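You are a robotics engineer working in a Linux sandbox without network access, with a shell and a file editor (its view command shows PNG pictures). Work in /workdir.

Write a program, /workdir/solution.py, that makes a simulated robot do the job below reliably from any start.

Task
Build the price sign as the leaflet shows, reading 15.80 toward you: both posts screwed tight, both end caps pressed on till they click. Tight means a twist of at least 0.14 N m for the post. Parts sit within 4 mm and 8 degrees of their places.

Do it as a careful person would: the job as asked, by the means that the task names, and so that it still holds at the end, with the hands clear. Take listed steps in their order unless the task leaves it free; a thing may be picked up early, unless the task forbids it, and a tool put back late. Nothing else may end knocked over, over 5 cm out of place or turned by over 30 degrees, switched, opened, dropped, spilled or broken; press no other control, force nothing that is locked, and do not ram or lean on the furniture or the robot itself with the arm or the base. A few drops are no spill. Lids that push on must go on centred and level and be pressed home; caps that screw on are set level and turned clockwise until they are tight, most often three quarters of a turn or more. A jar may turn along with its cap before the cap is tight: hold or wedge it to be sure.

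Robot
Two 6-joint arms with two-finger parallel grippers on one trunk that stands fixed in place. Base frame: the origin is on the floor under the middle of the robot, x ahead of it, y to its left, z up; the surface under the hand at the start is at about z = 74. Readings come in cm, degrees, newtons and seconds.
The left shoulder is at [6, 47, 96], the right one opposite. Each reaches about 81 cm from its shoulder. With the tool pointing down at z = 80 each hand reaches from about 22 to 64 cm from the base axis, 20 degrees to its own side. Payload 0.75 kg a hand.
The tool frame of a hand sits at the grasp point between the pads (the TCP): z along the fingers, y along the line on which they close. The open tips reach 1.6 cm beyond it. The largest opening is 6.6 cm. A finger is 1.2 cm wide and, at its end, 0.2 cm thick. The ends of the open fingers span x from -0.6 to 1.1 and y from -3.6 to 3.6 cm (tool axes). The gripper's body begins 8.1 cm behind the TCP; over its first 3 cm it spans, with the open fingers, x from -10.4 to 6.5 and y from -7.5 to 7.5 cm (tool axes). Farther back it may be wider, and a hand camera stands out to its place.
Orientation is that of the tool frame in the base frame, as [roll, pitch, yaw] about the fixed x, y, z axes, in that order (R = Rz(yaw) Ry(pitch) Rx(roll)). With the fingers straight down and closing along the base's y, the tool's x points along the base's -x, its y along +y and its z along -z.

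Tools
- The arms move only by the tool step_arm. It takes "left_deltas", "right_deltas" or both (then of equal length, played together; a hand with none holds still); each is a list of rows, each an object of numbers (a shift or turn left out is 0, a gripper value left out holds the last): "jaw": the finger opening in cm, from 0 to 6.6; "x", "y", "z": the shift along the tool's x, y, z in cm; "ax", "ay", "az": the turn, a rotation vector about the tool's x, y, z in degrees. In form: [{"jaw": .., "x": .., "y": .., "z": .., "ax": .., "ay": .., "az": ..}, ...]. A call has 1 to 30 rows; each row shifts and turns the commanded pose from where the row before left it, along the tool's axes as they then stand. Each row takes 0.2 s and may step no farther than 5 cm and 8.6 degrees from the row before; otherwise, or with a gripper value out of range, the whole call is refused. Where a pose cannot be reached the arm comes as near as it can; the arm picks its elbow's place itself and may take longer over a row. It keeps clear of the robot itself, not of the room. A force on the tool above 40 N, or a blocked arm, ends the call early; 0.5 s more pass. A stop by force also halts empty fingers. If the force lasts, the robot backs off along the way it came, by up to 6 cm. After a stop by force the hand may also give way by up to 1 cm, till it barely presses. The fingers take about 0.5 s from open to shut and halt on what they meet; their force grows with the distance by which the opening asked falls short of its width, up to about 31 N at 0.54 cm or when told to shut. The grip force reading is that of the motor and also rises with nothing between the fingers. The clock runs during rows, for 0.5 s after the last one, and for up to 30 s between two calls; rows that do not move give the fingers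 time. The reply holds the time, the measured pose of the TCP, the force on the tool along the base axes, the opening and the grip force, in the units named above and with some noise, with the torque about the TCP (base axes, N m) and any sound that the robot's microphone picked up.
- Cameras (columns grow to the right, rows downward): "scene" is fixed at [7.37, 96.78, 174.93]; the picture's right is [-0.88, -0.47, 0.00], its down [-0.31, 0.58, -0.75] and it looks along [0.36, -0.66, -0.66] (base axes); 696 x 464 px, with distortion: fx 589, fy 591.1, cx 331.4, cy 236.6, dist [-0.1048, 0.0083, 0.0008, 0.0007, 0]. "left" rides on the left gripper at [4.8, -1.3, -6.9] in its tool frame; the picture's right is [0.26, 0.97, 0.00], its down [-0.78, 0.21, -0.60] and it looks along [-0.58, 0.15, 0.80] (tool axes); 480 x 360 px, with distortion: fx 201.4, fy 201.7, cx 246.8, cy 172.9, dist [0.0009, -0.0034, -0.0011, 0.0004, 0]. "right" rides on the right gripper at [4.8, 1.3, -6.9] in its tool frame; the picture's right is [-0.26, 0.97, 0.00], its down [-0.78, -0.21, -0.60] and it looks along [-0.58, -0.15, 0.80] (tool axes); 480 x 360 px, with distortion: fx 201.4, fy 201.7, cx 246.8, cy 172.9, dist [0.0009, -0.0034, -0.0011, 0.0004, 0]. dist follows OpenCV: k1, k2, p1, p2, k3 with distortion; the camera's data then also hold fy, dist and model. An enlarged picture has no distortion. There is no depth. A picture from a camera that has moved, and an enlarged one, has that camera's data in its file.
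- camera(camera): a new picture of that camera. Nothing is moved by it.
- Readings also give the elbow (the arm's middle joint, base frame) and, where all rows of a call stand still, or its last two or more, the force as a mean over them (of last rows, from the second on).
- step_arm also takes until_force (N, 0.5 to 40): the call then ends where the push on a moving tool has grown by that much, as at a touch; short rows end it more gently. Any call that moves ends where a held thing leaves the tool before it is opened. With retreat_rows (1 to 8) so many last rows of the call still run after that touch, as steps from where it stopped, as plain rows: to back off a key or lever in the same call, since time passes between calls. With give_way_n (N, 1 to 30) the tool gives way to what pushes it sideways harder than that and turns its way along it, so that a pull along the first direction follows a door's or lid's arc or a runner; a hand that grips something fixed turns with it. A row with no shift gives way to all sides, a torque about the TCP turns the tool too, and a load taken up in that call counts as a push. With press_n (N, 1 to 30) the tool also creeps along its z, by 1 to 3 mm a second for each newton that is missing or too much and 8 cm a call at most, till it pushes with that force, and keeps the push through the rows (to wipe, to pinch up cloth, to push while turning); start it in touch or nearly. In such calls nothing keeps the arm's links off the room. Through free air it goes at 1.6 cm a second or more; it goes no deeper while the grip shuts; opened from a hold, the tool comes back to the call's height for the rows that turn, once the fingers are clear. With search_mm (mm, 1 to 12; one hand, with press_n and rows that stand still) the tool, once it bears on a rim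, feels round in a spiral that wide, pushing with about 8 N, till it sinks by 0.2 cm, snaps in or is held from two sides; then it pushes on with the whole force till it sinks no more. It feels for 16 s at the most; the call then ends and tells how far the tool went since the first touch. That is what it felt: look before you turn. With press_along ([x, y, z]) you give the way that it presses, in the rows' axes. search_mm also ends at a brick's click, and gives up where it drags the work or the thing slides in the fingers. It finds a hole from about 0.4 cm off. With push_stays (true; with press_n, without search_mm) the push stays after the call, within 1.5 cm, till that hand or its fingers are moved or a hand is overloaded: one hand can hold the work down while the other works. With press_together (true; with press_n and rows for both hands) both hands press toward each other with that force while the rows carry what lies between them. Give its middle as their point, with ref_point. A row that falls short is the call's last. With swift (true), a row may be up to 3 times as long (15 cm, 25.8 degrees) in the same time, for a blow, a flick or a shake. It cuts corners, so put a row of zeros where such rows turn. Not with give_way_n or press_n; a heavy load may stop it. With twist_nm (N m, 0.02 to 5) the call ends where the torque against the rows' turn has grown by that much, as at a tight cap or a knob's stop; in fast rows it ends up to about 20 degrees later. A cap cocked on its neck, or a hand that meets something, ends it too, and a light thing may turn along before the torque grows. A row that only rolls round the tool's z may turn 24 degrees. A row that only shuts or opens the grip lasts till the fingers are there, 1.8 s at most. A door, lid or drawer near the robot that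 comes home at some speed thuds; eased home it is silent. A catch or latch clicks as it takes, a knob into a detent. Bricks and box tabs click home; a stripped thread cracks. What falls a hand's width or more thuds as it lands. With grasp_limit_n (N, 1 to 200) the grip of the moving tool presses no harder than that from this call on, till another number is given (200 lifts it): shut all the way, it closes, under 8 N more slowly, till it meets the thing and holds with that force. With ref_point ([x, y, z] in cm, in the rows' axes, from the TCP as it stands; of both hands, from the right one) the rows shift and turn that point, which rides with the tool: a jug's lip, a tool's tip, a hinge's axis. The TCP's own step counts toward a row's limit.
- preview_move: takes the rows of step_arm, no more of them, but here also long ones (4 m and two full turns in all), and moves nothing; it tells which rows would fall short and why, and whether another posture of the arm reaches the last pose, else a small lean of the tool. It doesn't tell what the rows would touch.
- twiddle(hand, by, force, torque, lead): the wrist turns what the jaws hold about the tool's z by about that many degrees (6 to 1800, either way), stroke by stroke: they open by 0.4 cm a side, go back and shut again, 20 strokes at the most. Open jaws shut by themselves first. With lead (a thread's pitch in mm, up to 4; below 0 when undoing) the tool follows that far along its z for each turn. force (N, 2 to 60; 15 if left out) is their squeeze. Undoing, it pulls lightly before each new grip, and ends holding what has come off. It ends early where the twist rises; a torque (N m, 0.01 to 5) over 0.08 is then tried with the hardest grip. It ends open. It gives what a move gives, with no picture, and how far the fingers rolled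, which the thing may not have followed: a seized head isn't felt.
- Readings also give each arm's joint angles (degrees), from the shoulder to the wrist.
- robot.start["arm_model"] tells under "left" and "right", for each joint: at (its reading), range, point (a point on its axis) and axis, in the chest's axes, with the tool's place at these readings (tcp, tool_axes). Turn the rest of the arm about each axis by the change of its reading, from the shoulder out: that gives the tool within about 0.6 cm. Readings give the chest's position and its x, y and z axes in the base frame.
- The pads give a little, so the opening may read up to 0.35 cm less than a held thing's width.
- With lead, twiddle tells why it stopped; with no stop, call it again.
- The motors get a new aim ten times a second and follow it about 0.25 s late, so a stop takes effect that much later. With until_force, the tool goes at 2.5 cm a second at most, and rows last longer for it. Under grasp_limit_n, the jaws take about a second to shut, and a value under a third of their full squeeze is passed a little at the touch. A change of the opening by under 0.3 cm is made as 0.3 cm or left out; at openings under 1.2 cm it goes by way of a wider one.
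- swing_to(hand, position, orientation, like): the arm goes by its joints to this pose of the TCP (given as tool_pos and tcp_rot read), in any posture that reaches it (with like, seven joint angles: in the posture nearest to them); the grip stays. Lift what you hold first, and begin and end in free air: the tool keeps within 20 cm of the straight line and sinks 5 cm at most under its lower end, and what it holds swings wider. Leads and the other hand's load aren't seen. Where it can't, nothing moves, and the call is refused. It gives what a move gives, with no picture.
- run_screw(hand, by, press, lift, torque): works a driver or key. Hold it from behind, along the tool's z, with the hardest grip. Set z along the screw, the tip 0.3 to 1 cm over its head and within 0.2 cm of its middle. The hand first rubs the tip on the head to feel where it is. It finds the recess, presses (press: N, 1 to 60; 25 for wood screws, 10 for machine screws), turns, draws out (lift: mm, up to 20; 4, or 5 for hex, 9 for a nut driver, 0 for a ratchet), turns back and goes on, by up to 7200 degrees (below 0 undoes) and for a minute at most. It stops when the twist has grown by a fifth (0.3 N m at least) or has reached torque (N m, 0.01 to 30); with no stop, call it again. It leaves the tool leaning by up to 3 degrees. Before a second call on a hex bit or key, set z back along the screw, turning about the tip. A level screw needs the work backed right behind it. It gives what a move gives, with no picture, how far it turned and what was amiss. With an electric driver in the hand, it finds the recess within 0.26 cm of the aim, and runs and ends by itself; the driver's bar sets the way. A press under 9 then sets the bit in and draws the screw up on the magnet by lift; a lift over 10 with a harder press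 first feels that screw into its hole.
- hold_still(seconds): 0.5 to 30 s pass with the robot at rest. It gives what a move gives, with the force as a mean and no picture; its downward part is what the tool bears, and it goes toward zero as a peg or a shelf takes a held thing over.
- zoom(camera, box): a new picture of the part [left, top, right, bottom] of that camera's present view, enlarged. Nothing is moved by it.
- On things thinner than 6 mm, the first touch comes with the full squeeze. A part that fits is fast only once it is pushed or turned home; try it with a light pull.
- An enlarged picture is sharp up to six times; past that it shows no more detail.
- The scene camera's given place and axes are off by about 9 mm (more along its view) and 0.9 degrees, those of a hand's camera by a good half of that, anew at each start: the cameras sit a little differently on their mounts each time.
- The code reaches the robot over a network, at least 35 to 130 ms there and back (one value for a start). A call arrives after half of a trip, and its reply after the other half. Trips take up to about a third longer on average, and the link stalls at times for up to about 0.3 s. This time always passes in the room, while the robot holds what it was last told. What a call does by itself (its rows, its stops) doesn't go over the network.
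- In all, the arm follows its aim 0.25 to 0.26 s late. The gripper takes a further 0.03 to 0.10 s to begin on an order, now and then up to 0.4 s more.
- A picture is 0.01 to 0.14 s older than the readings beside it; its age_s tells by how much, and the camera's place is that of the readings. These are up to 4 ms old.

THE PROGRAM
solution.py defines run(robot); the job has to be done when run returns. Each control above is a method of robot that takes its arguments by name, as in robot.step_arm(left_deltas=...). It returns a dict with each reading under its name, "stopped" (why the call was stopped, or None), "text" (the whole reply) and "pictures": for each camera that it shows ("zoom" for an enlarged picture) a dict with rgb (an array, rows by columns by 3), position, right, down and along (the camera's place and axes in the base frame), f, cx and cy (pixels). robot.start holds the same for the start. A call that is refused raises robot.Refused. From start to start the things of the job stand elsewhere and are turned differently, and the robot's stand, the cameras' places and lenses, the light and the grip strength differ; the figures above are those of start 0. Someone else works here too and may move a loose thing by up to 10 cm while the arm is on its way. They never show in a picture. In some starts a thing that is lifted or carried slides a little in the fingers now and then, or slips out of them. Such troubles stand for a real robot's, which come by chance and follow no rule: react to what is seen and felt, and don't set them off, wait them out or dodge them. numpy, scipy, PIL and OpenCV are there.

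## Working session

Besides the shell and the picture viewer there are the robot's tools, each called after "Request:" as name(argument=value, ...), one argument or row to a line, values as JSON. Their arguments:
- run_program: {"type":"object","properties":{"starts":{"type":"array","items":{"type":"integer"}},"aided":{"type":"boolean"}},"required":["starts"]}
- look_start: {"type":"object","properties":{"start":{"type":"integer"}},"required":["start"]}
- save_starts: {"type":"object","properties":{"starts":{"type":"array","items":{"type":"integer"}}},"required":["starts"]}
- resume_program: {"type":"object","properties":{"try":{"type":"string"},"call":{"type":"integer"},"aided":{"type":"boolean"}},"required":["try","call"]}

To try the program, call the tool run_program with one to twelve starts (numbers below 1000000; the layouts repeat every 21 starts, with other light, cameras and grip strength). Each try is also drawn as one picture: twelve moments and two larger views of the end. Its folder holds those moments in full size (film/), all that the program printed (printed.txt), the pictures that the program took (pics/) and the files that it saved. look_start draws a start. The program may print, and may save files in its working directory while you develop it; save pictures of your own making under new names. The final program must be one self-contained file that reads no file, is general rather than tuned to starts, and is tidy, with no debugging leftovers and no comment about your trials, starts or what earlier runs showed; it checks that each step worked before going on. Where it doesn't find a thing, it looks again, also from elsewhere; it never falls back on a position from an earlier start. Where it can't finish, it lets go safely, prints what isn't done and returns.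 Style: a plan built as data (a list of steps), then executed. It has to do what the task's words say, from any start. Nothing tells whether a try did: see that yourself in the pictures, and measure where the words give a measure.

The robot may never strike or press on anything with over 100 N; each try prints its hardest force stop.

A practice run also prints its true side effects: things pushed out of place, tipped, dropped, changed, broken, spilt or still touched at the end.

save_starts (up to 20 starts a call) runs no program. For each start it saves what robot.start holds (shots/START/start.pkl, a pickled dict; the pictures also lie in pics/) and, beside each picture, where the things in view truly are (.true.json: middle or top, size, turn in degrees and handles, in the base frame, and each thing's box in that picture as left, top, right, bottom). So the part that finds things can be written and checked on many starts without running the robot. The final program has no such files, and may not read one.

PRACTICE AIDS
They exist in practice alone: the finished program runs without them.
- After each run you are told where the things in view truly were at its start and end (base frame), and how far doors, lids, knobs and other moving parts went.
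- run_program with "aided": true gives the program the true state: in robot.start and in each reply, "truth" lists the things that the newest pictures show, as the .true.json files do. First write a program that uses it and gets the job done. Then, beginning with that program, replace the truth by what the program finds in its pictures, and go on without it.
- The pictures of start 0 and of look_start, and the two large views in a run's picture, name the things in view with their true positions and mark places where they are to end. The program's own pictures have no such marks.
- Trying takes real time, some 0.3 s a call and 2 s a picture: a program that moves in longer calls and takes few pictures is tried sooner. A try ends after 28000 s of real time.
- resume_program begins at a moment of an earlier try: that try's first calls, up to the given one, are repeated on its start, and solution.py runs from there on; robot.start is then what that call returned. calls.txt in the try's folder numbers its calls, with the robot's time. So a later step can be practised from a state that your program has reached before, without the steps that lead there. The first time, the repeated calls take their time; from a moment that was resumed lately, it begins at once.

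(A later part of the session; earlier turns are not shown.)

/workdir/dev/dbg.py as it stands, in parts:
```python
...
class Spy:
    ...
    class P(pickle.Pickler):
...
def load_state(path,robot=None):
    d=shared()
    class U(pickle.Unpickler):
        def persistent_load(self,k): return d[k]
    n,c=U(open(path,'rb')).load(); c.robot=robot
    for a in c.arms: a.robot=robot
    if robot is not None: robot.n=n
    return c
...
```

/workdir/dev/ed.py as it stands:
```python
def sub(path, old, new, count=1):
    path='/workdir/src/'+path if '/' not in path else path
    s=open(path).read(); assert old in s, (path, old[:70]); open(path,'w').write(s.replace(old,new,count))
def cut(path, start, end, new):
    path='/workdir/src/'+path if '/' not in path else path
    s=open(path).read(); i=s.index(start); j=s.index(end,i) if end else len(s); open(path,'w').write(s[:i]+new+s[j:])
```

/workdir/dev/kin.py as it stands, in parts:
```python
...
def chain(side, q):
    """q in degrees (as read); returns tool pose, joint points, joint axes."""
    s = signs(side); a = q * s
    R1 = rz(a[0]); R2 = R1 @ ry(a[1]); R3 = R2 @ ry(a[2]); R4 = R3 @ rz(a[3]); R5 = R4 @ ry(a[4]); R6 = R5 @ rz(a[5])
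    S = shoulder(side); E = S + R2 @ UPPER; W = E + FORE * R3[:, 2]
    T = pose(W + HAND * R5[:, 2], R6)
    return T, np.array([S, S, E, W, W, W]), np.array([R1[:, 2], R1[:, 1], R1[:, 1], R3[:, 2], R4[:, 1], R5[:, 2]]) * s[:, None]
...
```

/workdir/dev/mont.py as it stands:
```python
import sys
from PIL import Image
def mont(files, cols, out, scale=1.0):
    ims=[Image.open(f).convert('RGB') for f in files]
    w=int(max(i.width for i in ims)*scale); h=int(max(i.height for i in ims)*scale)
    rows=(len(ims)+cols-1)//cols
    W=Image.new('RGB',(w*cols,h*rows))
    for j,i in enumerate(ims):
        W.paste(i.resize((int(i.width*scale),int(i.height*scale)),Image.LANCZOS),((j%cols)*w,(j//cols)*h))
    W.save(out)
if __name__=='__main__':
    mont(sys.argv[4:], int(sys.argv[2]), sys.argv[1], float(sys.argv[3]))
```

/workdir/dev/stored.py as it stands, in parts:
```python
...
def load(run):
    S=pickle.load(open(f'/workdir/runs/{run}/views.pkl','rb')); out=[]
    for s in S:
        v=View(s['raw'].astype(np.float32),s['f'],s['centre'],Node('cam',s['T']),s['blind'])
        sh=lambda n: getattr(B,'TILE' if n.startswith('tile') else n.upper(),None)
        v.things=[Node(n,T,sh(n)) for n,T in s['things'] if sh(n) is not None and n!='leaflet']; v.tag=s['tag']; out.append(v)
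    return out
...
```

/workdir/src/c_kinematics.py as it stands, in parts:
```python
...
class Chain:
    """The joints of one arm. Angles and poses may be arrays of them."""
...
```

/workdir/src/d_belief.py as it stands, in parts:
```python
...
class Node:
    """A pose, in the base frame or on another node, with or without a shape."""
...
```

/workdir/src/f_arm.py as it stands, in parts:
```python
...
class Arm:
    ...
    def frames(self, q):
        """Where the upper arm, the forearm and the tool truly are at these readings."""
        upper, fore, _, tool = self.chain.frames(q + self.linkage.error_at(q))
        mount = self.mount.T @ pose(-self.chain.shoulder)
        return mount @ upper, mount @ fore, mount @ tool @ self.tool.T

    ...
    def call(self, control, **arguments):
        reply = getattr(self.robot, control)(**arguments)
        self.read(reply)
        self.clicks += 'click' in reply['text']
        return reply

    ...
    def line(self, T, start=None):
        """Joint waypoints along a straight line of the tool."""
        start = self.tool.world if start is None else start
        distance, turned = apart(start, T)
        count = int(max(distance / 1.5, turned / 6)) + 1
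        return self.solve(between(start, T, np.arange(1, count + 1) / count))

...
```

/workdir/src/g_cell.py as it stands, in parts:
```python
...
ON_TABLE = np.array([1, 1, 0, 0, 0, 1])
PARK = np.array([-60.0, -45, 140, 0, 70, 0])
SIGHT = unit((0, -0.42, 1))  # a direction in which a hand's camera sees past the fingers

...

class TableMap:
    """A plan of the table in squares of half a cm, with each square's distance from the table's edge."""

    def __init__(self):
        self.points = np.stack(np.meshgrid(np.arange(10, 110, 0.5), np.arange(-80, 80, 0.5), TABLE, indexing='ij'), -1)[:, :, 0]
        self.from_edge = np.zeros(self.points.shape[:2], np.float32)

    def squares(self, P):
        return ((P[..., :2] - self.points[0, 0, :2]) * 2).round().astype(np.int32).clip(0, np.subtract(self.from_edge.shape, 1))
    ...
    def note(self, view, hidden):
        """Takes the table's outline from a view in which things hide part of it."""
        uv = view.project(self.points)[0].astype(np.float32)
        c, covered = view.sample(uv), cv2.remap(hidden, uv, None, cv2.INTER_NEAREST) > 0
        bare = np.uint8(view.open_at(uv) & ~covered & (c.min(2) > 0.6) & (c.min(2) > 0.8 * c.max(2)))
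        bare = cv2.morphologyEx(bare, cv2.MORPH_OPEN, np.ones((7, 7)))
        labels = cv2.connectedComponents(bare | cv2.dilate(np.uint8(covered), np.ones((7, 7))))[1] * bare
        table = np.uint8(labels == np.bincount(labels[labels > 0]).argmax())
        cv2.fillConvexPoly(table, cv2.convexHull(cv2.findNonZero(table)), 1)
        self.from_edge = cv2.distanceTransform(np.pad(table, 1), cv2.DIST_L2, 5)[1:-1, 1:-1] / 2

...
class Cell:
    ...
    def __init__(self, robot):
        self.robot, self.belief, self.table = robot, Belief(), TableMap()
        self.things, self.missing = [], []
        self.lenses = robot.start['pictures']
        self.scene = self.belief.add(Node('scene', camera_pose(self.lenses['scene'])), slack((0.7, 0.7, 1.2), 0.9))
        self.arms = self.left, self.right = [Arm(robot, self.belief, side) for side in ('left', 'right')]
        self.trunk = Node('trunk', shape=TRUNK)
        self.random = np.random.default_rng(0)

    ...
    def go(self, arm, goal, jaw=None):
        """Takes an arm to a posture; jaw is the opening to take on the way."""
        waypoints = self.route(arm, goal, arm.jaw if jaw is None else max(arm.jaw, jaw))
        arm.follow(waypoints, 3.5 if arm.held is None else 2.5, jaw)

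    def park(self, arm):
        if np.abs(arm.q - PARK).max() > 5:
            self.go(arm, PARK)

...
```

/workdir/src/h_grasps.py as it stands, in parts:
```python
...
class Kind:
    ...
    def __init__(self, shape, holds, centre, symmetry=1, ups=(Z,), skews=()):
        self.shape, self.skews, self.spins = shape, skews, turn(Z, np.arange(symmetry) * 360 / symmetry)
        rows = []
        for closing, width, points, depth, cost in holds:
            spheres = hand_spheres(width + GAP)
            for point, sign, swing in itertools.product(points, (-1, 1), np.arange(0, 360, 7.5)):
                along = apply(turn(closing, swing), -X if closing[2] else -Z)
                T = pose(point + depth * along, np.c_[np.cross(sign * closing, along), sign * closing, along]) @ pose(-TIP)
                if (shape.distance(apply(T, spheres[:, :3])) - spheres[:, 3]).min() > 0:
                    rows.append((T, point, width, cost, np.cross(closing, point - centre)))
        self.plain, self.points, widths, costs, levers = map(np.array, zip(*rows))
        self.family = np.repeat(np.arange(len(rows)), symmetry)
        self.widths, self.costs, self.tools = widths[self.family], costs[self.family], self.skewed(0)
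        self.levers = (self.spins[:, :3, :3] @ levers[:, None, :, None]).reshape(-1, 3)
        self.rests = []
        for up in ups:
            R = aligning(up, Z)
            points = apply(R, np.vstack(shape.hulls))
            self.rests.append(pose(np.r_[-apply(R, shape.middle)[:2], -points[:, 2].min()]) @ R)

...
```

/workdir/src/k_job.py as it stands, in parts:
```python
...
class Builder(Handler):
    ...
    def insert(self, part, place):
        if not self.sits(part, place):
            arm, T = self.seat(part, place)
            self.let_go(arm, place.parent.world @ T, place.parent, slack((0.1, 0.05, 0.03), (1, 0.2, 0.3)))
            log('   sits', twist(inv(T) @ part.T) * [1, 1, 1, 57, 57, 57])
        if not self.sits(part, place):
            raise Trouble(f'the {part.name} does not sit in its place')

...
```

Request:
run_program(
  starts=[214,216,229],
  aided=true,
)

```text
start 214: the program ran to its end; ended at 508 s after 428 calls; force stops 0; side effects: none; picture: runs/039_start214/film.png
truly, at the start (base frame, cm): sign frame middle [42.3, -8.5, 79.5], turned -7.0 degrees; figure one tile middle [46.5, 31.9, 77.6], turned -90.0 degrees; figure five tile middle [53.5, 42.7, 77.6], turned -90.0 degrees; point tile middle [46.5, 37.3, 77.6], turned -90.0 degrees; figure eight tile middle [46.5, 48.1, 77.6], turned -90.0 degrees; figure zero tile middle [53.5, 48.1, 77.6], turned -90.0 degrees; top rail middle [46.8, -33.3, 75.4], turned -95.0 degrees; offer card middle [59.0, -20.0, 78.1], turned -90.0 degrees; post middle [41.8, 44.4, 75.2], turned -59.0 degrees; post middle [39.7, -21.4, 75.2], turned -103.0 degrees; end cap middle [43.7, 16.9, 75.1], turned -119.0 degrees; end cap middle [33.2, 16.2, 75.1], turned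 -36.0 degrees; sign base middle [55.0, 10.0, 75.2], turned -90.0 degrees; figure nine tile middle [53.5, 31.9, 77.6], turned -90.0 degrees; figure six tile middle [53.5, 37.3, 77.6], turned -90.0 degrees; figure three tile middle [46.5, 42.7, 77.6], turned -90.0 degrees
truly, at the end (base frame, cm): sign frame middle [42.3, -8.5, 79.5], turned -7.0 degrees; figure one tile middle [46.5, 31.9, 77.6], turned -90.0 degrees; figure five tile middle [53.5, 42.7, 77.6], turned -90.0 degrees; point tile middle [46.5, 37.3, 77.6], turned -90.0 degrees; figure eight tile middle [46.5, 48.1, 77.6], turned -90.0 degrees; figure zero tile middle [53.5, 48.1, 77.6], turned -90.0 degrees; top rail middle [46.8, -33.3, 75.4], turned -95.0 degrees; offer card middle [59.0, -20.0, 78.1], turned -90.0 degrees; post middle [41.8, 44.4, 75.2], turned -59.0 degrees; post middle [39.7, -21.4, 75.2], turned -103.0 degrees; end cap middle [43.7, 16.9, 75.1], turned -119.0 degrees; end cap middle [33.2, 16.2, 75.1], turned -36.0 degrees; figure three tile middle [46.5, 42.7, 77.6], turned -90.0 degrees
Trying to find all parts: not found: frame, rail, card stand, left post, right post, left cap, right cap
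Trying to find all parts: not found: frame, rail, card stand, left post, right post, left cap, right cap
Trying to find all parts: not found: frame, rail, card stand, left post, right post, left cap, right cap
Trying to find all parts: not found: frame, rail, left post, right post, left cap, right cap
Trying to find all parts: not found: frame, rail, left post, right post, left cap, right cap
Trying to find all parts: not found: frame, rail, left post, right post, left cap, right cap
GAVE UP find all parts
Trying to seat the rail: the rail is out of reach
Trying to seat the rail: not found: frame, rail, left post, right post, left cap, right cap
Trying to press the left cap on: the left cap is out of reach
Trying to press the left cap on: not found: frame, rail, left post, right post, left cap, right cap
Trying to press the right cap on: the right cap is out of reach
Trying to press the right cap on: not found: frame, rail, left post, right post, left cap, right cap
Trying to seat the card: the card is out of reach
Trying to seat the card: not found: frame, rail, left post, right post, left cap, right cap

start 216: the program crashed; ended at 366 s after 314 calls; force stops 3, the hardest at 42 N; side effects: ps card is still touched; picture: runs/039_start216/film.png
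truly, at the start (base frame, cm): sign frame middle [36.2, -11.3, 79.5], turned -63.0 degrees; figure one tile middle [56.5, 31.9, 77.6], turned -90.0 degrees; figure five tile middle [63.5, 42.7, 77.6], turned -90.0 degrees; point tile middle [56.5, 37.3, 77.6], turned -90.0 degrees; figure eight tile middle [56.5, 48.1, 77.6], turned -90.0 degrees; figure zero tile middle [63.5, 48.1, 77.6], turned -90.0 degrees; top rail middle [54.5, -20.3, 75.4], turned -73.0 degrees; offer card middle [69.0, -20.0, 78.1], turned -90.0 degrees; post middle [41.7, 24.6, 75.2], turned -158.0 degrees; post middle [53.9, 6.7, 75.2], turned 122.0 degrees; end cap middle [49.6, 21.3, 75.1], turned -98.0 degrees; end cap middle [42.2, 9.3, 75.1], turned -180.0 degrees; sign base middle [65.0, 10.0, 75.2], turned -90.0 degrees; figure nine tile middle [63.5, 31.9, 77.6], turned -90.0 degrees; figure three tile middle [56.5, 42.7, 77.6], turned -90.0 degrees; figure six tile middle [63.5, 37.3, 77.6], turned -90.0 degrees
truly, at the end (base frame, cm): sign frame middle [36.8, -12.3, 79.5], turned -63.0 degrees; figure one tile middle [56.5, 31.9, 77.6], turned -90.0 degrees; figure five tile middle [63.5, 42.7, 77.6], turned -90.0 degrees; point tile middle [56.5, 37.3, 77.6], turned -90.0 degrees; figure eight tile middle [56.5, 48.1, 77.6], turned -90.0 degrees; figure zero tile middle [63.5, 48.1, 77.6], turned -90.0 degrees; top rail middle [36.8, -12.3, 83.9], turned -63.0 degrees; offer card middle [68.7, -19.9, 78.7], turned -90.0 degrees; post middle [41.7, 24.6, 75.2], turned -158.0 degrees; post middle [53.9, 6.7, 75.2], turned 122.0 degrees; end cap middle [30.7, -0.1, 85.1], turned -139.0 degrees; end cap middle [42.8, -24.5, 85.0], turned -144.0 degrees; sign base middle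 [65.0, 10.0, 75.2], turned -90.0 degrees
Trying to press the left cap on: the left cap did not click
Trying to press the left cap on: the left cap did not click
Trying to press the right cap on: the right cap did not click
Trying to press the right cap on: the right cap has shifted in the fingers
Trying to seat the card: the right arm was stopped: stopped in row 2 (right hand): the force on the tool passed its limit at 42 N (the readings are from after the stop); the commanded pose is now the measured one
Trying to seat the card: the right arm was stopped: stopped in row 2 (right hand): the force on the tool passed its limit at 40 N (the readings are from after the stop); the commanded pose is now the measured one
Traceback (most recent call last):
  File "/workdir/dev/x_cap.py", line 9, in run
    for a in c.arms: c.park(a)
                     ~~~~~~^^^
  File "/workdir/src/g_cell.py", line 199, in park
    self.go(arm, PARK)
    ~~~~~~~^^^^^^^^^^^
  File "/workdir/src/g_cell.py", line 195, in go
    arm.follow(waypoints, 3.5 if arm.held is None else 2.5, jaw)
    ~~~~~~~~~~^^^^^^^^^^^^^^^^^^^^^^^^^^^^^^^^^^^^^^^^^^^^^^^^^^
  File "/workdir/src/f_arm.py", line 134, in follow
    self.send(aims + aims[-1:], jaw)
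    ~~~~~~~~~^^^^^^^^^^^^^^^^^^^^^^^
  File "/workdir/src/f_arm.py", line 99, in send
    raise Trouble(f'the {self.side} arm was stopped: {stopped}')
a_geometry.Trouble: the right arm was stopped: stopped in row 3 (right hand): the force on the tool passed its limit at 42 N (the readings are from after the stop); the commanded pose is now the measured one

start 229: the program ran to its end; ended at 497 s after 464 calls; force stops 0; side effects: none; picture: runs/039_start229/film.png
truly, at the start (base frame, cm): sign frame middle [32.9, -12.3, 79.5], turned -153.0 degrees; figure one tile middle [46.5, 36.9, 77.6], turned -90.0 degrees; figure five tile middle [53.5, 47.7, 77.6], turned -90.0 degrees; point tile middle [46.5, 42.3, 77.6], turned -90.0 degrees; figure eight tile middle [46.5, 53.1, 77.6], turned -90.0 degrees; figure zero tile middle [53.5, 53.1, 77.6], turned -90.0 degrees; top rail middle [50.8, -20.8, 75.4], turned -94.0 degrees; offer card middle [59.0, -15.0, 78.1], turned -90.0 degrees; post middle [34.3, 32.2, 75.2], turned 58.0 degrees; post middle [34.5, 11.2, 75.2], turned 84.0 degrees; end cap middle [42.5, 14.2, 75.1], turned -156.0 degrees; end cap middle [45.3, 7.1, 75.1], turned -118.0 degrees; sign base middle [55.0, 15.0, 75.2], turned -90.0 degrees; figure nine tile middle [53.5, 36.9, 77.6], turned -90.0 degrees; figure six tile middle [53.5, 42.3, 77.6], turned -90.0 degrees; figure three tile middle [46.5, 47.7, 77.6], turned -90.0 degrees
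truly, at the end (base frame, cm): sign frame middle [33.2, -12.9, 79.5], turned -151.0 degrees; figure one tile middle [46.5, 36.9, 77.6], turned -90.0 degrees; figure five tile middle [53.5, 47.7, 77.6], turned -90.0 degrees; point tile middle [46.5, 42.3, 77.6], turned -90.0 degrees; figure eight tile middle [46.5, 53.1, 77.6], turned -90.0 degrees; figure zero tile middle [53.5, 53.1, 77.6], turned -90.0 degrees; top rail middle [33.2, -13.0, 83.9], turned 29.0 degrees; offer card middle [33.2, -13.0, 87.6], turned -151.0 degrees; post middle [34.3, 32.2, 75.2], turned 58.0 degrees; post middle [34.5, 11.2, 75.2], turned 84.0 degrees; end cap middle [45.1, -6.4, 85.0], turned -89.0 degrees; end cap middle [21.3, -19.5, 85.0], turned 47.0 degrees; figure three tile middle [46.5, 47.7, 77.6], turned -90.0 degrees
Trying to press the left cap on: the left cap did not click
Trying to press the left cap on: the left cap did not click
Trying to press the right cap on: the right cap did not click
Trying to press the right cap on: the right cap did not click
Trying to seat the card: the card is not where it was
```

```bash
cd /workdir && sed -n '/## seat the rail/,/did not click/p' runs/039_start229/log.txt | cut -c1-170; tail -12 runs/039_start229/log.txt; head -30 runs/039_start214/log.txt | cut -c1-170
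```

```text
## seat the rail call 108
  v021 [111] right f197 0.0s  (3)
  v022 [113] right f331 0.0s  (2)
   jaw 2.73 2.8 lean 0.1355631525999332 skew 0.0
  v023 [120] right f197 0.1s rail:0.97 card:0.72 (3)
  v024 [123] right f197 0.2s rail:1.00 card:0.00 (5)
  v025 [125] scene f1406 0.1s rail:0.96 (9)
  v026 [126] right f197 0.2s rail:0.97 card:0.00 right post:0.67 (5)
  v027 [129] right f197 0.2s rail:1.00 card:0.00 right post:0.63 (6)
      sink [ 0.03  0.07  2.44  0.07 -0.02 -0.01] 0.0 [1.7 1.9 5. ] 0
      sink [ 0.02 -0.1   1.96 -0.11 -0.08  0.06] 0.0 [2.6 2.7 3.7] 0
      sink [-0.06 -0.08  1.59 -0.1   0.16  0.08] 0.0 [1.1 0.7 4. ] 0
      sink [-0.11 -0.12  1.07 -0.37  0.36 -0.18] 0.0 [-2.6 -3.5  3.9] 0
      sink [ 0.01  0.01  0.66 -0.19  0.24 -0.24] 0.0 [-1.2 -0.5  4.1] 0
      sink [ 0.06  0.08  0.32  0.09 -0.05 -0.18] 0.0 [1.3 2.3 4.1] 0
      sink [ 0.07  0.18  0.24  0.44 -0.1  -0.17] 0.0 [ 2.8  5.7 15.7] 0
      sink [ 0.1   0.08  0.29  0.17 -0.23 -0.16] 2.5 [ 5.5  8.1 11.9] 0
      sink [ 0.04 -0.    0.27 -0.1  -0.13 -0.07] 4.8 [1.5 1.8 9.5] 0
      sink [ 0.04 -0.01  0.27 -0.1  -0.13 -0.07] 7.5 [ 8.3 10.2 13.6] 0
  v028 [145] right f197 0.2s frame:0.65 rail:0.99 card stand:0.73 card:0.01 right post:0.61 (6)
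   at [-0.04 -0.04  0.16 -0.08  0.18 -0.07] [4.6 5.9 1.4]
  v029 [148] right f197 0.2s card:0.34 stud:0.55 (5)
   sits [-0.   -0.04  0.   -0.59  0.37 -0.09]
## press the left cap on call 148
  v030 [153] left f197 0.1s base:0.44 (7)
  v031 [155] left f364 0.1s  (5)
   jaw 2.11 2.2 lean 29.957059105137414 skew 0.0
  v032 [159] left f197 0.2s base:0.47 card stand:0.67 card:0.17 left cap:1.00 (10)
  v033 [162] left f197 0.1s card:0.26 left cap:0.97 (6)
  v034 [164] scene f3167 0.1s card:0.70 left cap:0.82 (6)
  v035 [165] left f375 0.1s card:0.34 left cap:1.00 (6)
  v036 [168] left f366 0.1s card:0.38 left cap:0.96 (6)
      sink [-0.01  0.08  0.68  0.31  0.18  0.11] 0.0 [-7.1 10.   1.5] 0
      sink [0.01 0.   0.26 0.31 0.17 0.11] 0.0 [-1.   1.4  4.2] 0
      sink [ 0.16 -0.2   0.11 -0.64 -0.44 -0.06] 0.0 [  7.3 -12.4   8. ] 0
      sink [ 0.13 -0.16  0.07 -0.44 -0.35 -0.21] 0.0 [  7.2 -12.9   8.2] 0
      sink [-0.    0.06  0.1  -0.02  0.06  0.3 ] 0.0 [ 13.6 -18.5   0.9] 0
      sink [-0.03  0.11  0.1   0.11  0.2   0.3 ] 0.2 [-7.1  9.9  4.6] 0
      sink [-0.    0.03  0.09  0.04  0.14 -0.2 ] 2.7 [-12.3  16.2   4.8] 0
      sink [-0.    0.02  0.08 -0.03  0.07 -0.2 ] 6.3 [-5.6  9.3  6.8] 0
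  v037 [180] left f197 0.2s card:0.39 left cap:0.89 (7)
   at [ 0.03 -0.07  0.26 -0.17 -0.21 -0.25] [-2.7  2.3 -0.9]
      sink [ 0.04 -0.03  0.76 -0.1  -0.01 -0.1 ] 0.0 [-1.   1.5  5.4] 0
      sink [ 0.04 -0.01  0.78  0.03 -0.13 -0.1 ] 0.0 [  8.4 -11.6  -1.4] 0
      sink [ 0.02 -0.03  0.78 -0.03 -0.08 -0.05] 0.0 [ 6.2 -9.1 -0.6] 0
      sink [ 0.01 -0.    0.76 -0.03 -0.09  0.46] 0.0 [ 12.5 -17.7   1.3] 0
      sink [ 0.01  0.01  0.76 -0.03  0.05  0.  ] 0.0 [  8.  -10.7   1.9] 0
      sink [-0.02  0.04  0.76 -0.02  0.18 -0.05] 0.0 [ 3.5 -5.7  3.4] 0
      sink [-0.04  0.06  0.75 -0.02  0.18 -0.05] 0.0 [ 4.4 -4.6  4.5] 0
      sink [-0.07  0.1   0.77  0.19  0.4  -0.05] 0.0 [-11.2  16.3   2.1] 0
      sink [-0.03  0.05  0.74  0.23  0.07  0.01] 1.9 [-7.3 11.2  6.7] 0
      sink [ 0.01  0.02  0.72  0.16 -0.    0.01] 3.9 [-6.8 10.8  6.8] 0
      sink [-0.    0.01  0.73  0.1   0.05  0.16] 0.0 [ 13.  -18.7   1.2] 0
      sink [-0.01  0.01  0.74  0.1   0.05  0.16] 0.0 [  9.3 -12.4  -1.8] 0
      sink [-0.04  0.04  0.73  0.04  0.11  0.21] 0.0 [ 2.3 -0.7 -1. ] 0
      sink [-0.07  0.04  0.75  0.05  0.25 -0.15] 0.0 [-7.8 10.4  4.1] 0
      sink [-0.03 -0.02  0.76  0.03 -0.15  0.01] 3.1 [-7.2 10.6  4.9] 0
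      sink [-0.   -0.04  0.75 -0.22  0.09 -0.1 ] 5.9 [-8.7 11.5  6.8] 0
      sink [-0.04  0.02  0.75  0.05  0.24 -0.05] 8.8 [-6.4  9.   7.5] 0
      sink [-0.02 -0.    0.73 -0.08  0.24 -0.1 ] 11.6 [ 5.2 -6.8 12.8] 0
      sink [ 0.01 -0.02  0.72 -0.15  0.16 -0.1 ] 14.2 [  8.1 -11.1  15.3] 0
      sink [ 0.01 -0.01  0.71 -0.09 -0.05  0.41] 17.3 [ 6.7 -8.1 17.2] 0
      sink [ 0.01 -0.01  0.71 -0.15  0.15  0.3 ] 20.0 [ 3.4 -3.5 15.6] 0
      sink [ 0.01 -0.01  0.7  -0.21  0.21  0.35] 22.8 [ 4.2 -4.6 18.7] 0
  [203 step_arm] {}  | ['time_s: 251.1', 'heard: snap']
      sink [-0.01  0.05  0.62 -0.01  0.3  -0.1 ] 25.3 [  7.  -10.5  18.8] 0
      sink [-0.01  0.06  0.61  0.1   0.05 -0.04] 29.1 [ 2.4 -1.8 19.3] 0
  v038 [206] left f197 0.1s card:0.43 left cap:0.94 (7)
  v039 [209] left f197 0.1s card stand:0.75 card:0.47 flash:0.53 (8)
   cap [-13.71   0.    10.01]
!! TROUBLE press the left cap on : the left cap did not click
figure one tile [46.5, 36.9, 77.6] -90.0 0 [74.5, 80.7]
figure five tile [53.5, 47.7, 77.6] -90.0 0 [74.5, 80.7]
point tile [46.5, 42.3, 77.6] -90.0 0 [74.5, 80.7]
figure eight tile [46.5, 53.1, 77.6] -90.0 0 [74.5, 80.7]
figure zero tile [53.5, 53.1, 77.6] -90.0 0 [74.5, 80.7]
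top rail [33.2, -13.0, 83.9] 29.0 0 [82.5, 85.3]
offer card [33.2, -13.0, 87.6] -151.0 0 [83.9, 91.4]
post [34.3, 32.2, 75.2] 58.0 90 [74.0, 76.5]
post [34.5, 11.2, 75.2] 84.0 90 [74.0, 76.5]
end cap [45.1, -6.4, 85.0] -89.0 0 [83.9, 86.1]
end cap [21.3, -19.5, 85.0] 47.0 0 [83.9, 86.1]
figure three tile [46.5, 47.7, 77.6] -90.0 0 [74.5, 80.7]
## 0 find the large things call 0 cpu 1 wall 0
  v001 [7] scene f539 0.0s  (0)
   examine rack scene [50.33 38.09 71.75] -91.0 1.0 [0.86 0.85]
   examine leaflet scene [69.9  48.31 87.39] -102.0 1.0 [0.65 0.17 0.23 0.98 0.11 0.17 0.25 0.1  0.98 0.97]
   examine card stand scene [44.3  45.21 75.  ] -162.0 1.0 [0.05 0.08 0.08 0.07 0.08]
   examine card stand scene [45.63 10.33 75.  ] -165.0 1.0 [0.12 0.11 0.11 0.1  0.1  0.19]
   examine card stand scene [39.61  4.39 75.  ] -130.0 1.0 [0.08 0.08]
== saved s1 at call 12
   cmp  MISSING ['base', 'frame', 'rail', 'card stand', 'left post', 'right post', 'left cap', 'right cap']
## 1 calibrate the left arm call 13 cpu 4 wall 14
  v002 [20] left f197 0.3s tile "6":0.73 (10)
  v003 [23] left f197 0.1s tile "1":0.75 (10)
== saved s2 at call 23
## 2 calibrate the right arm call 23 cpu 4 wall 24
== saved s3 at call 27
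## 3 find all parts call 27 cpu 4 wall 28
  v004 [28] scene f539 0.1s rack:0.70 tile "0":0.50 tile "6":0.64 tile "9":0.56 tile ".":0.63 (6)
   examine base scene [54.19  9.19 74.7 ] -91.0 1.0 [0.83 0.43 0.78 0.76 0.82 0.8  0.78]
   examine card stand scene [43.03 45.57 75.  ] -161.0 1.0 [0.04 0.09 0.04 0.07]
   examine card stand scene [44.25 10.32 75.07] -168.0 1.0 [0.05 0.18 0.18 0.06 0.17 0.18]
  v005 [34] left f197 0.1s rack:0.55 (5)
   examine card stand left [40.59 21.93 74.99] -81.0 1.0 [0.04 0.11 0.12 0.05 0.08 0.14 0.11 0.14]
   examine card stand left [38.82 21.07 75.01] -66.0 1.0 [0.15 0.12 0.19 0.15]
  v006 [38] left f197 0.0s  (2)
  v007 [41] left f197 0.2s  (12)
  v008 [44] left f197 0.2s tile ".":0.58 stud:0.62 (12)
   examine card stand left [44.36 41.89 75.  ] -56.0 1.0 [0.19 0.08 0.1  0.07 0.08 0.25]
  v009 [48] left f197 0.0s stud:0.69 (2)
  v010 [55] right f197 0.0s  (0)
  v011 [57] right f197 0.0s  (0)
```

```bash
cd /workdir && rm -f /tmp/m.png; python3 dev/mont.py /tmp/m.png 2 1 runs/039_start214/v/{001,004}.jpg; grep -h "heard" runs/039_start2{16,29}/log.txt | cut -c1-100; sed -n '/## seat the card/,$p' runs/039_start216/log.txt | cut -c1-200 | head -30;  sed -n '/## seat the card/,$p' runs/039_start229/log.txt | grep -v sink| cut -c1-200 | head -24
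```

```text
  [273 step_arm] {}  | ['time_s: 323.2', 'heard: snap']
  [203 step_arm] {}  | ['time_s: 251.1', 'heard: snap']
  [313 step_arm] {}  | ['time_s: 353.8', 'heard: snap']
## seat the card call 291
   DOUBT 0.4707535177727433 0.505484267668191
  v067 [294] right f197 0.2s card stand:0.10 flash:0.25 right cap:0.03 (4)
   DOUBT 0.47930814425974827 0.3803733167855567
  v068 [294] right f197 0.2s card stand:0.12 flash:0.25 right cap:0.03 (4)
   DOUBT 0.44836736786460063 0.46710781131894213
  v069 [294] right f197 0.2s card stand:0.13 flash:0.26 right cap:0.03 (4)
  v070 [296] right f358 0.2s right cap:0.05 (4)
   jaw 0.83 0.5 lean 34.45123526248288 skew 17.9999999999814
  v071 [301] right f197 0.1s card:0.75 flash:0.00 right cap:0.30 (4)
  v072 [301] right f197 0.1s card:0.74 flash:0.00 right cap:0.25 (4)
   DOUBT 0.46637490180977353 0.6156982158422147
  v073 [301] right f197 0.3s card:0.36 flash:0.00 right cap:0.18 (4)
  [303 step_arm] {} stopped in row 2 (right hand): the force on the tool passed its limit at 42 N (the reading | ['time_s: 356.7', 'stops so far: 1, the hardest at 42 N']
!! TROUBLE seat the card : the right arm was stopped: stopped in row 2 (right hand): the force on the tool passed its limit at 42 N (the readings are from after the stop); the commanded pose is now th
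  [310 step_arm] {} stopped in row 2 (right hand): the force on the tool passed its limit at 40 N (the reading | ['time_s: 362.9', 'stops so far: 2, the hardest at 42 N']
!! TROUBLE seat the card : the right arm was stopped: stopped in row 2 (right hand): the force on the tool passed its limit at 40 N (the readings are from after the stop); the commanded pose is now th
  [313 step_arm] {} stopped in row 3 (right hand): the force on the tool passed its limit at 42 N (the reading | ['time_s: 364.9', 'stops so far: 3, the hardest at 42 N']
## seat the card call 378
   DOUBT 0.3179284163646241 0.7819740284202927
  v076 [381] right f197 0.3s card stand:0.14 (3)
  v077 [383] right f336 0.1s  (2)
   jaw 0.42 0.5 lean 22.746758611929458 skew 0.0
  v078 [392] right f197 0.1s card:1.00 flash:0.00 (4)
  v079 [392] right f197 0.2s card:1.00 flash:0.00 (4)
  v080 [392] right f197 0.2s card stand:0.54 card:1.00 flash:0.00 (4)
  v081 [397] right f197 0.2s card:0.97 flash:0.00 (4)
  v082 [397] right f197 0.2s card:0.95 flash:0.00 (4)
  v083 [397] right f197 0.2s card:0.97 flash:0.00 (4)
  v084 [399] scene f1909 0.2s card:0.68 flash:0.70 (7)
  v085 [400] right f329 0.2s card:0.98 flash:0.00 (4)
  v086 [400] right f329 0.2s card:0.98 flash:0.00 (4)
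  v087 [400] right f329 0.2s card:0.99 flash:0.00 (4)
  v088 [402] right f322 0.2s card:0.97 flash:0.00 (4)
  v089 [402] right f322 0.2s card:0.99 flash:0.00 (4)
  v090 [402] right f322 0.2s card:0.99 flash:0.00 (4)
  v091 [412] right f197 0.2s card:0.98 flash:0.00 (5)
  v092 [412] right f197 0.2s card:0.98 flash:0.00 (5)
  v093 [412] right f197 0.2s rail:0.48 card:1.00 flash:0.00 (5)
   at [ 0.06 -0.03  0.14 -0.11 -0.89  0.28] [-1.1 -1.9 -1.8]
  v094 [415] right f197 0.2s flash:0.00 right cap:0.31 (5)
  v095 [415] right f197 0.1s flash:0.00 right cap:0.30 (5)
```

View /tmp/m.png

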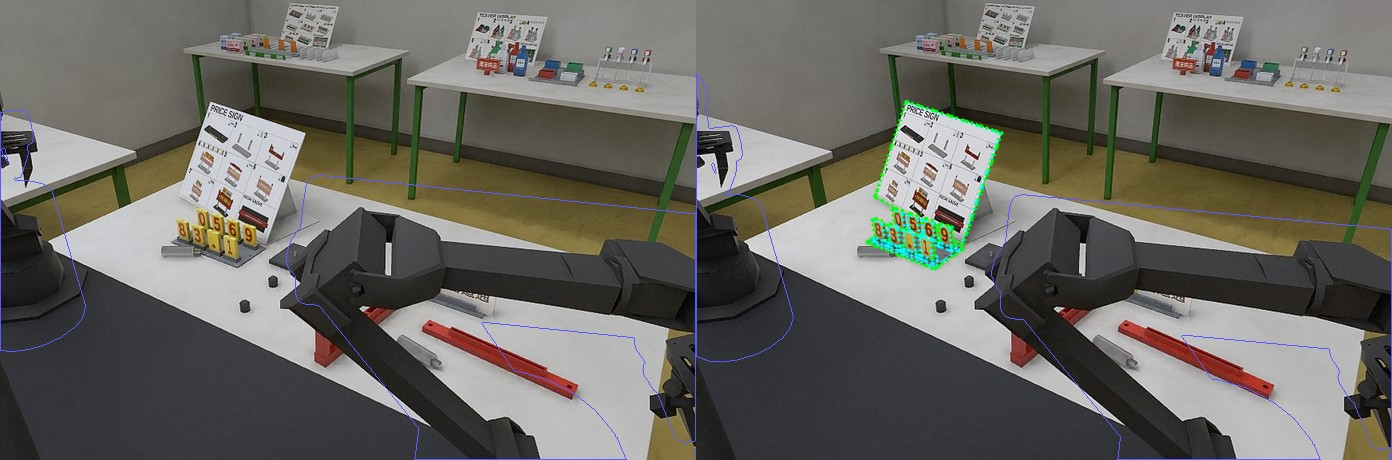

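```bash
cd /workdir && cat > dev/t_park.py <<'E'
import sys; sys.path.insert(0,'/workdir/dev')
from dbg import *
import glob, json
eyes={}
for f in glob.glob('shots/*/start.pkl'):
    eyes[f.split('/')[1]]=np.array(pickle.load(open(f,'rb'))['pictures']['scene']['position'])
for f in glob.glob('runs/03[3-9]*/s1.pkl'):
    try: eyes[f.split('/')[1][9:]]=load_state(f).scene.at
    except Exception as e: pass
E=np.array(list(eyes.values())); print(len(E)); print(np.array(sorted(E.round().tolist(),key=lambda e:e[1])).astype(int).tolist())
pickle.dump(eyes,open('/tmp/eyes.pkl','wb'))
for f in sorted(glob.glob('runs/03[69]*/s1.pkl')):
    c=load_state(f); P=c.table.points[c.table.from_edge>0]; print(f[5:17],P.min(0)[:2],P.max(0)[:2])
E
python3 dev/t_park.py
```

```text
49
[[-8, -139, 192], [25, -103, 157], [-13, -89, 228], [28, -72, 143], [4, -63, 163], [3, -53, 202], [-34, -51, 145], [-33, -48, 147], [-2, 47, 176], [-14, 58, 168], [5, 60, 168], [21, 66, 170], [-52, 71, 172], [10, 73, 146], [9, 73, 160], [8, 74, 142], [21, 76, 156], [16, 77, 152], [25, 77, 168], [11, 77, 156], [3, 82, 196], [-4, 82, 205], [11, 82, 164], [34, 84, 156], [16, 85, 163], [15, 87, 151], [35, 90, 163], [11, 90, 139], [32, 92, 145], [18, 93, 160], [38, 94, 150], [-2, 95, 191], [19, 96, 152], [-18, 97, 217], [25, 97, 150], [7, 97, 176], [10, 97, 154], [22, 99, 141], [20, 100, 147], [15, 101, 151], [53, 104, 152], [17, 109, 171], [-19, 110, 184], [6, 118, 185], [-2, 119, 170], [12, 123, 165], [0, 124, 157], [38, 133, 173], [50, 137, 160]]
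036_start210 [ 19. -65.] [99.5 68. ]
036_start212 [ 19. -60.] [103.5  79.5]
036_start215 [ 16.5 -64.5] [99.5 75. ]
036_start220 [ 16.5 -65.5] [98.5 75. ]
036_start221 [ 20. -59.] [105.5  79.5]
036_start225 [ 14.5 -49.5] [94.5 79.5]
039_start214 [26.5 -5. ] [70. 79.]
039_start216 [ 22.  -60.5] [107.5  73.5]
039_start229 [ 20.  -56.5] [97.5 71.5]
```

```bash
cd /workdir && python3 - <<'E'
import sys; sys.path.insert(0,'dev')
from ed import *
sub('g_cell.py',"PARK = np.array([-60.0, -45, 140, 0, 70, 0])\n","FOLDED = np.array([(waist, -45.0, 140, 0, 70, 0) for waist in range(-90, 31, 15)])\n")
sub('g_cell.py',"""class TableMap:""",'''def out_of_sight(chain, eye):
    """The folded posture in which an arm hides least of the table's middle from an eye."""
    upper, fore, wrist, tool = (T[:, :3, 3] for T in chain.frames(FOLDED))
    P = np.concatenate([np.linspace(a, b, 8) for a, b in ((upper, fore), (fore, wrist), (wrist, tool))])
    scale = (eye[2] - TABLE) / np.maximum(eye[2] - P[..., 2], 8)
    shadow = eye[:2] + (P - eye)[..., :2] * scale[..., None]
    outside = np.linalg.norm(np.maximum(np.abs(shadow - (50, 5)) - (20, 35), 0), axis=2)
    return FOLDED[np.argmin((scale * np.exp(-outside / (6 * scale))).sum(0) + np.abs(FOLDED[:, 0] + 30) / 100)]


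class TableMap:''')
sub('g_cell.py',"""        self.trunk = Node(""","""        self.berths = {arm: out_of_sight(arm.chain, self.scene.at) for arm in self.arms}
        self.trunk = Node(""")
sub('g_cell.py',"""        if np.abs(arm.q - PARK).max() > 5:
            self.go(arm, PARK)""","""        if np.abs(arm.q - self.berths[arm]).max() > 5:
            self.go(arm, self.berths[arm])""")
sub('g_cell.py',"self.berths","self.rests",9)
sub('g_cell.py',"""        table = np.uint8(labels == np.bincount(labels[labels > 0]).argmax())
""","""        in_front = (np.abs(self.points[..., :2] - (50, 0)) < (20, 40)).all(2)
        table = np.uint8(np.isin(labels, labels[in_front & (labels > 0)]))
""")
sub('f_arm.py',"self.clicks += 'click' in reply['text']","self.clicks += any(line.startswith('heard') and ('snap' in line or 'click' in line) for line in reply['text'].splitlines())")
E
cat > dev/t_park2.py <<'E'
import sys; sys.path.insert(0,'/workdir/dev')
from dbg import *
eyes=pickle.load(open('/tmp/eyes.pkl','rb'))
print([(e.round().astype(int).tolist(),int(out_of_sight(Chain('left'),e)[0]),int(out_of_sight(Chain('right'),e)[0])) for e in sorted(eyes.values(),key=lambda e:e[1])[:24]])
E
python3 dev/t_park2.py; rm -f /tmp/m.png; python3 dev/mont.py /tmp/m.png 3 0.9 runs/039_start216/v/{067,070,071}.jpg runs/039_start229/v/{076,088,094}.jpg
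```

```text
[([-8, -139, 192], -30, -90), ([25, -103, 157], -30, -90), ([-13, -89, 228], -30, -60), ([28, -72, 143], -30, -75), ([4, -63, 163], -30, -60), ([3, -53, 202], -30, -45), ([-34, -51, 145], -30, 15), ([-33, -48, 147], -30, 15), ([-2, 47, 176], -60, -30), ([-14, 58, 168], -60, -30), ([5, 60, 168], -75, -30), ([21, 66, 170], -75, -30), ([-52, 71, 172], -75, -30), ([10, 73, 146], -90, -30), ([9, 73, 160], -90, -30), ([8, 74, 142], -90, -30), ([21, 76, 156], -90, -30), ([25, 77, 168], -75, -30), ([16, 77, 152], -90, -30), ([11, 77, 156], -90, -30), ([-4, 82, 205], -75, -30), ([3, 82, 196], -75, -30), ([11, 82, 164], -90, -30), ([34, 84, 156], -75, -30)]
```

View /tmp/m.png

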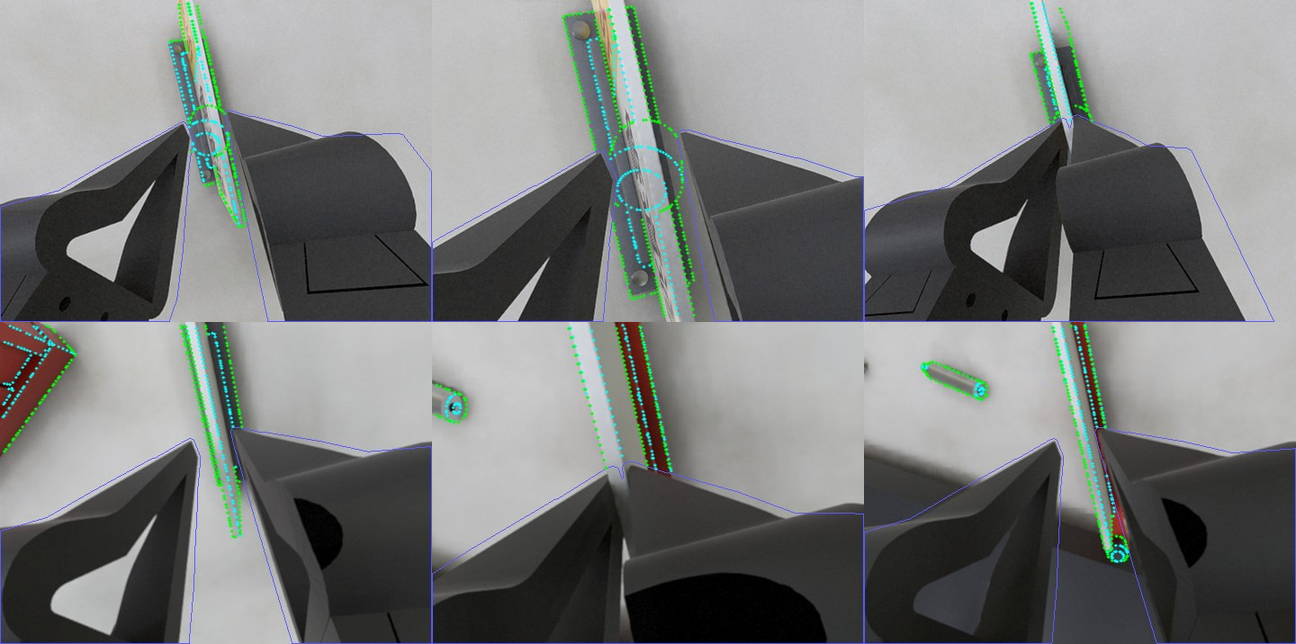

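```bash
cd /workdir && sed -n '/## press the right cap/,/did not click/p' runs/039_start229/log.txt | grep -v "  v0" | cut -c1-120; echo; sed -n '/## press the left cap/,/did not click/p' runs/039_start216/log.txt | grep -v "  v0" | cut -c1-120 | tail -18;  sed -n '/## press the right cap/,/did not click/p' runs/039_start216/log.txt | grep -v "  v0" | cut -c1-120 | tail -14
```

```text
## press the right cap on call 280
   jaw 2.0 2.2 lean 30.216199740377036 skew 0.0
      sink [ 0.11  0.11  1.14  0.23 -0.14 -0.11] 0.0 [0.2 0.2 5. ] 0
      sink [ 0.03  0.06  0.77  0.2  -0.03 -0.16] 0.0 [0.8 1.2 3.6] 0
      sink [-0.01 -0.05  0.43 -0.14  0.16  0.02] 0.0 [ 1.  -0.7  4.9] 0
      sink [ 0.02 -0.03  0.21 -0.12 -0.04  0.2 ] 0.0 [1.9 1.9 7.7] 0
      sink [-0.01  0.01  0.19  0.03  0.03  0.  ] 5.9 [ 6.1  3.5 13.3] 0
  [313 step_arm] {}  | ['time_s: 353.8', 'heard: snap']
      sink [-0.03 -0.02  0.08  0.06 -0.18 -0.02] 9.7 [ 7.5  5.8 14.7] 0
      sink [-0.02  0.    0.07  0.02 -0.09 -0.03] 16.6 [ -9.2 -10.4  12.9] 0
   at [ 0.01 -0.05  0.25  0.2  -0.41  0.03] [-2.9 -2.9 -0.9]
      sink [-0.01  0.04  0.74 -0.29  0.32 -0.02] 0.0 [ 4.3  5.3 14.9] 0
      sink [ 0.06  0.01  0.77  0.17 -0.23 -0.08] 0.0 [5.  9.5 2.9] 0
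      sink [ 0.08 -0.07  0.79  0.01 -0.3   0.22] 0.0 [-5.7 -5.1  0.6] 0
      sink [ 0.09 -0.08  0.79  0.   -0.29  0.32] 4.8 [-5.7 -4.7  3.3] 0
      sink [ 0.1  -0.08  0.79  0.   -0.29  0.32] 9.7 [-1.6 -1.2  8.6] 0
      sink [ 0.1  -0.09  0.79  0.01 -0.3   0.22] 15.0 [-7.2 -6.4  8.2] 0
      sink [ 0.11 -0.09  0.79 -0.07 -0.33  0.37] 19.3 [-6.7 -5.4  9.9] 0
      sink [ 0.12 -0.11  0.79 -0.11 -0.45  0.53] 24.3 [-4.4 -1.8 13.2] 0
      sink [ 0.16 -0.17  0.76 -0.34 -0.56  0.78] 27.6 [-10.   -6.2  14.8] 0
   cap [13.7   0.03 10.  ]
!! TROUBLE press the right cap on : the right cap did not click

      sink [ 0.01 -0.02  0.59 -0.08 -0.03 -0.12] 2.7 [ 1.9 -3.9  5.5] 0
      sink [ 0.01 -0.01  0.24 -0.08 -0.02 -0.14] 3.1 [ 1.7 -3.2  5. ] 0
      sink [ 0.03  0.03  0.05 -0.    0.03  0.05] 5.2 [ 1.4 -2.9  9.2] 0
      sink [ 0.05  0.    0.04 -0.1  -0.01  0.14] 7.2 [ 2.9 -4.  10.9] 0
   at [ 0.03  0.06  0.25 -0.01  0.1   0.17] [-1.2  1.5 -1.3]
      sink [ 0.12 -0.08  0.75 -0.05 -0.12  0.18] 0.0 [ 4.6 -6.6  8.2] 0
      sink [ 0.1  -0.07  0.76 -0.13 -0.17  0.07] 0.0 [  7.7 -11.   -0.3] 0
      sink [-0.06  0.14  0.76 -0.04 -0.12 -0.04] 0.0 [ 11.4 -18.6   1.4] 0
      sink [-0.07  0.15  0.76  0.02 -0.2  -0.33] 2.5 [-4.   8.8  1.4] 0
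      sink [-0.1   0.23  0.74  0.46  0.03 -0.3 ] 7.0 [-6.6 13.6  1.6] 0
      sink [-0.03  0.08  0.74  0.24  0.24 -0.13] 8.4 [-10.5  17.4   5.4] 0
      sink [-0.01  0.    0.72  0.11 -0.16 -0.21] 11.3 [ 5.8 -8.9 16.3] 0
      sink [-0.01  0.01  0.72  0.   -0.2   0.07] 15.6 [  5.3 -11.1  16.9] 0
      sink [-0.01  0.03  0.72  0.14 -0.24  0.09] 19.0 [-5.2  6.3 12.2] 0
      sink [-0.01  0.04  0.72  0.14 -0.24  0.09] 22.9 [-2.2  2.2 15.2] 0
      sink [ 0.02  0.05  0.72 -0.12  0.27  0.03] 26.5 [-6.4  8.7 13.9] 0
   cap [-13.69   0.01  10.11]
!! TROUBLE press the left cap on : the left cap did not click
      sink [-0.06 -0.2   0.15 -0.55 -0.26  0.67] 0.0 [12.6  2.9 -2.6] 0
      sink [-0.01 -0.01  0.1   0.01 -0.51  0.38] 2.9 [4.2 0.  5.8] 0
      sink [-0.03 -0.02  0.04 -0.03 -0.34  0.18] 6.7 [-7.2 -2.2  5.9] 0
   at [ 0.02 -0.03  0.26  0.18 -0.23  0.17] [2.5 0.1 0.3]
      sink [ 0.08  0.03  0.77 -0.04 -0.69  0.32] 5.2 [-1.  -1.5  5. ] 0
      sink [ 0.08  0.02  0.74 -0.06 -0.6   0.18] 9.1 [-7.3 -0.9  6.7] 0
      sink [ 0.02 -0.08  0.71 -0.33 -0.3   0.47] 11.6 [-12.3  -2.4   8. ] 0
      sink [-0.   -0.11  0.69 -0.45 -0.24  0.52] 15.1 [-6.1 -0.6 12.1] 0
  [273 step_arm] {}  | ['time_s: 323.2', 'heard: snap']
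      sink [-0.02 -0.23  0.61 -0.86 -0.23  0.77] 17.7 [ 5.   2.5 16.5] 0
      sink [-0.01 -0.24  0.56 -1.02 -0.44  0.87] 22.3 [ 5.7  4.1 18.5] 0
      sink [-0.   -0.24  0.56 -1.08 -0.63  0.98] 28.4 [ 9.2  6.9 21.2] 0
   cap [13.71  0.02  9.98]
!! TROUBLE press the right cap on : the right cap did not click
```

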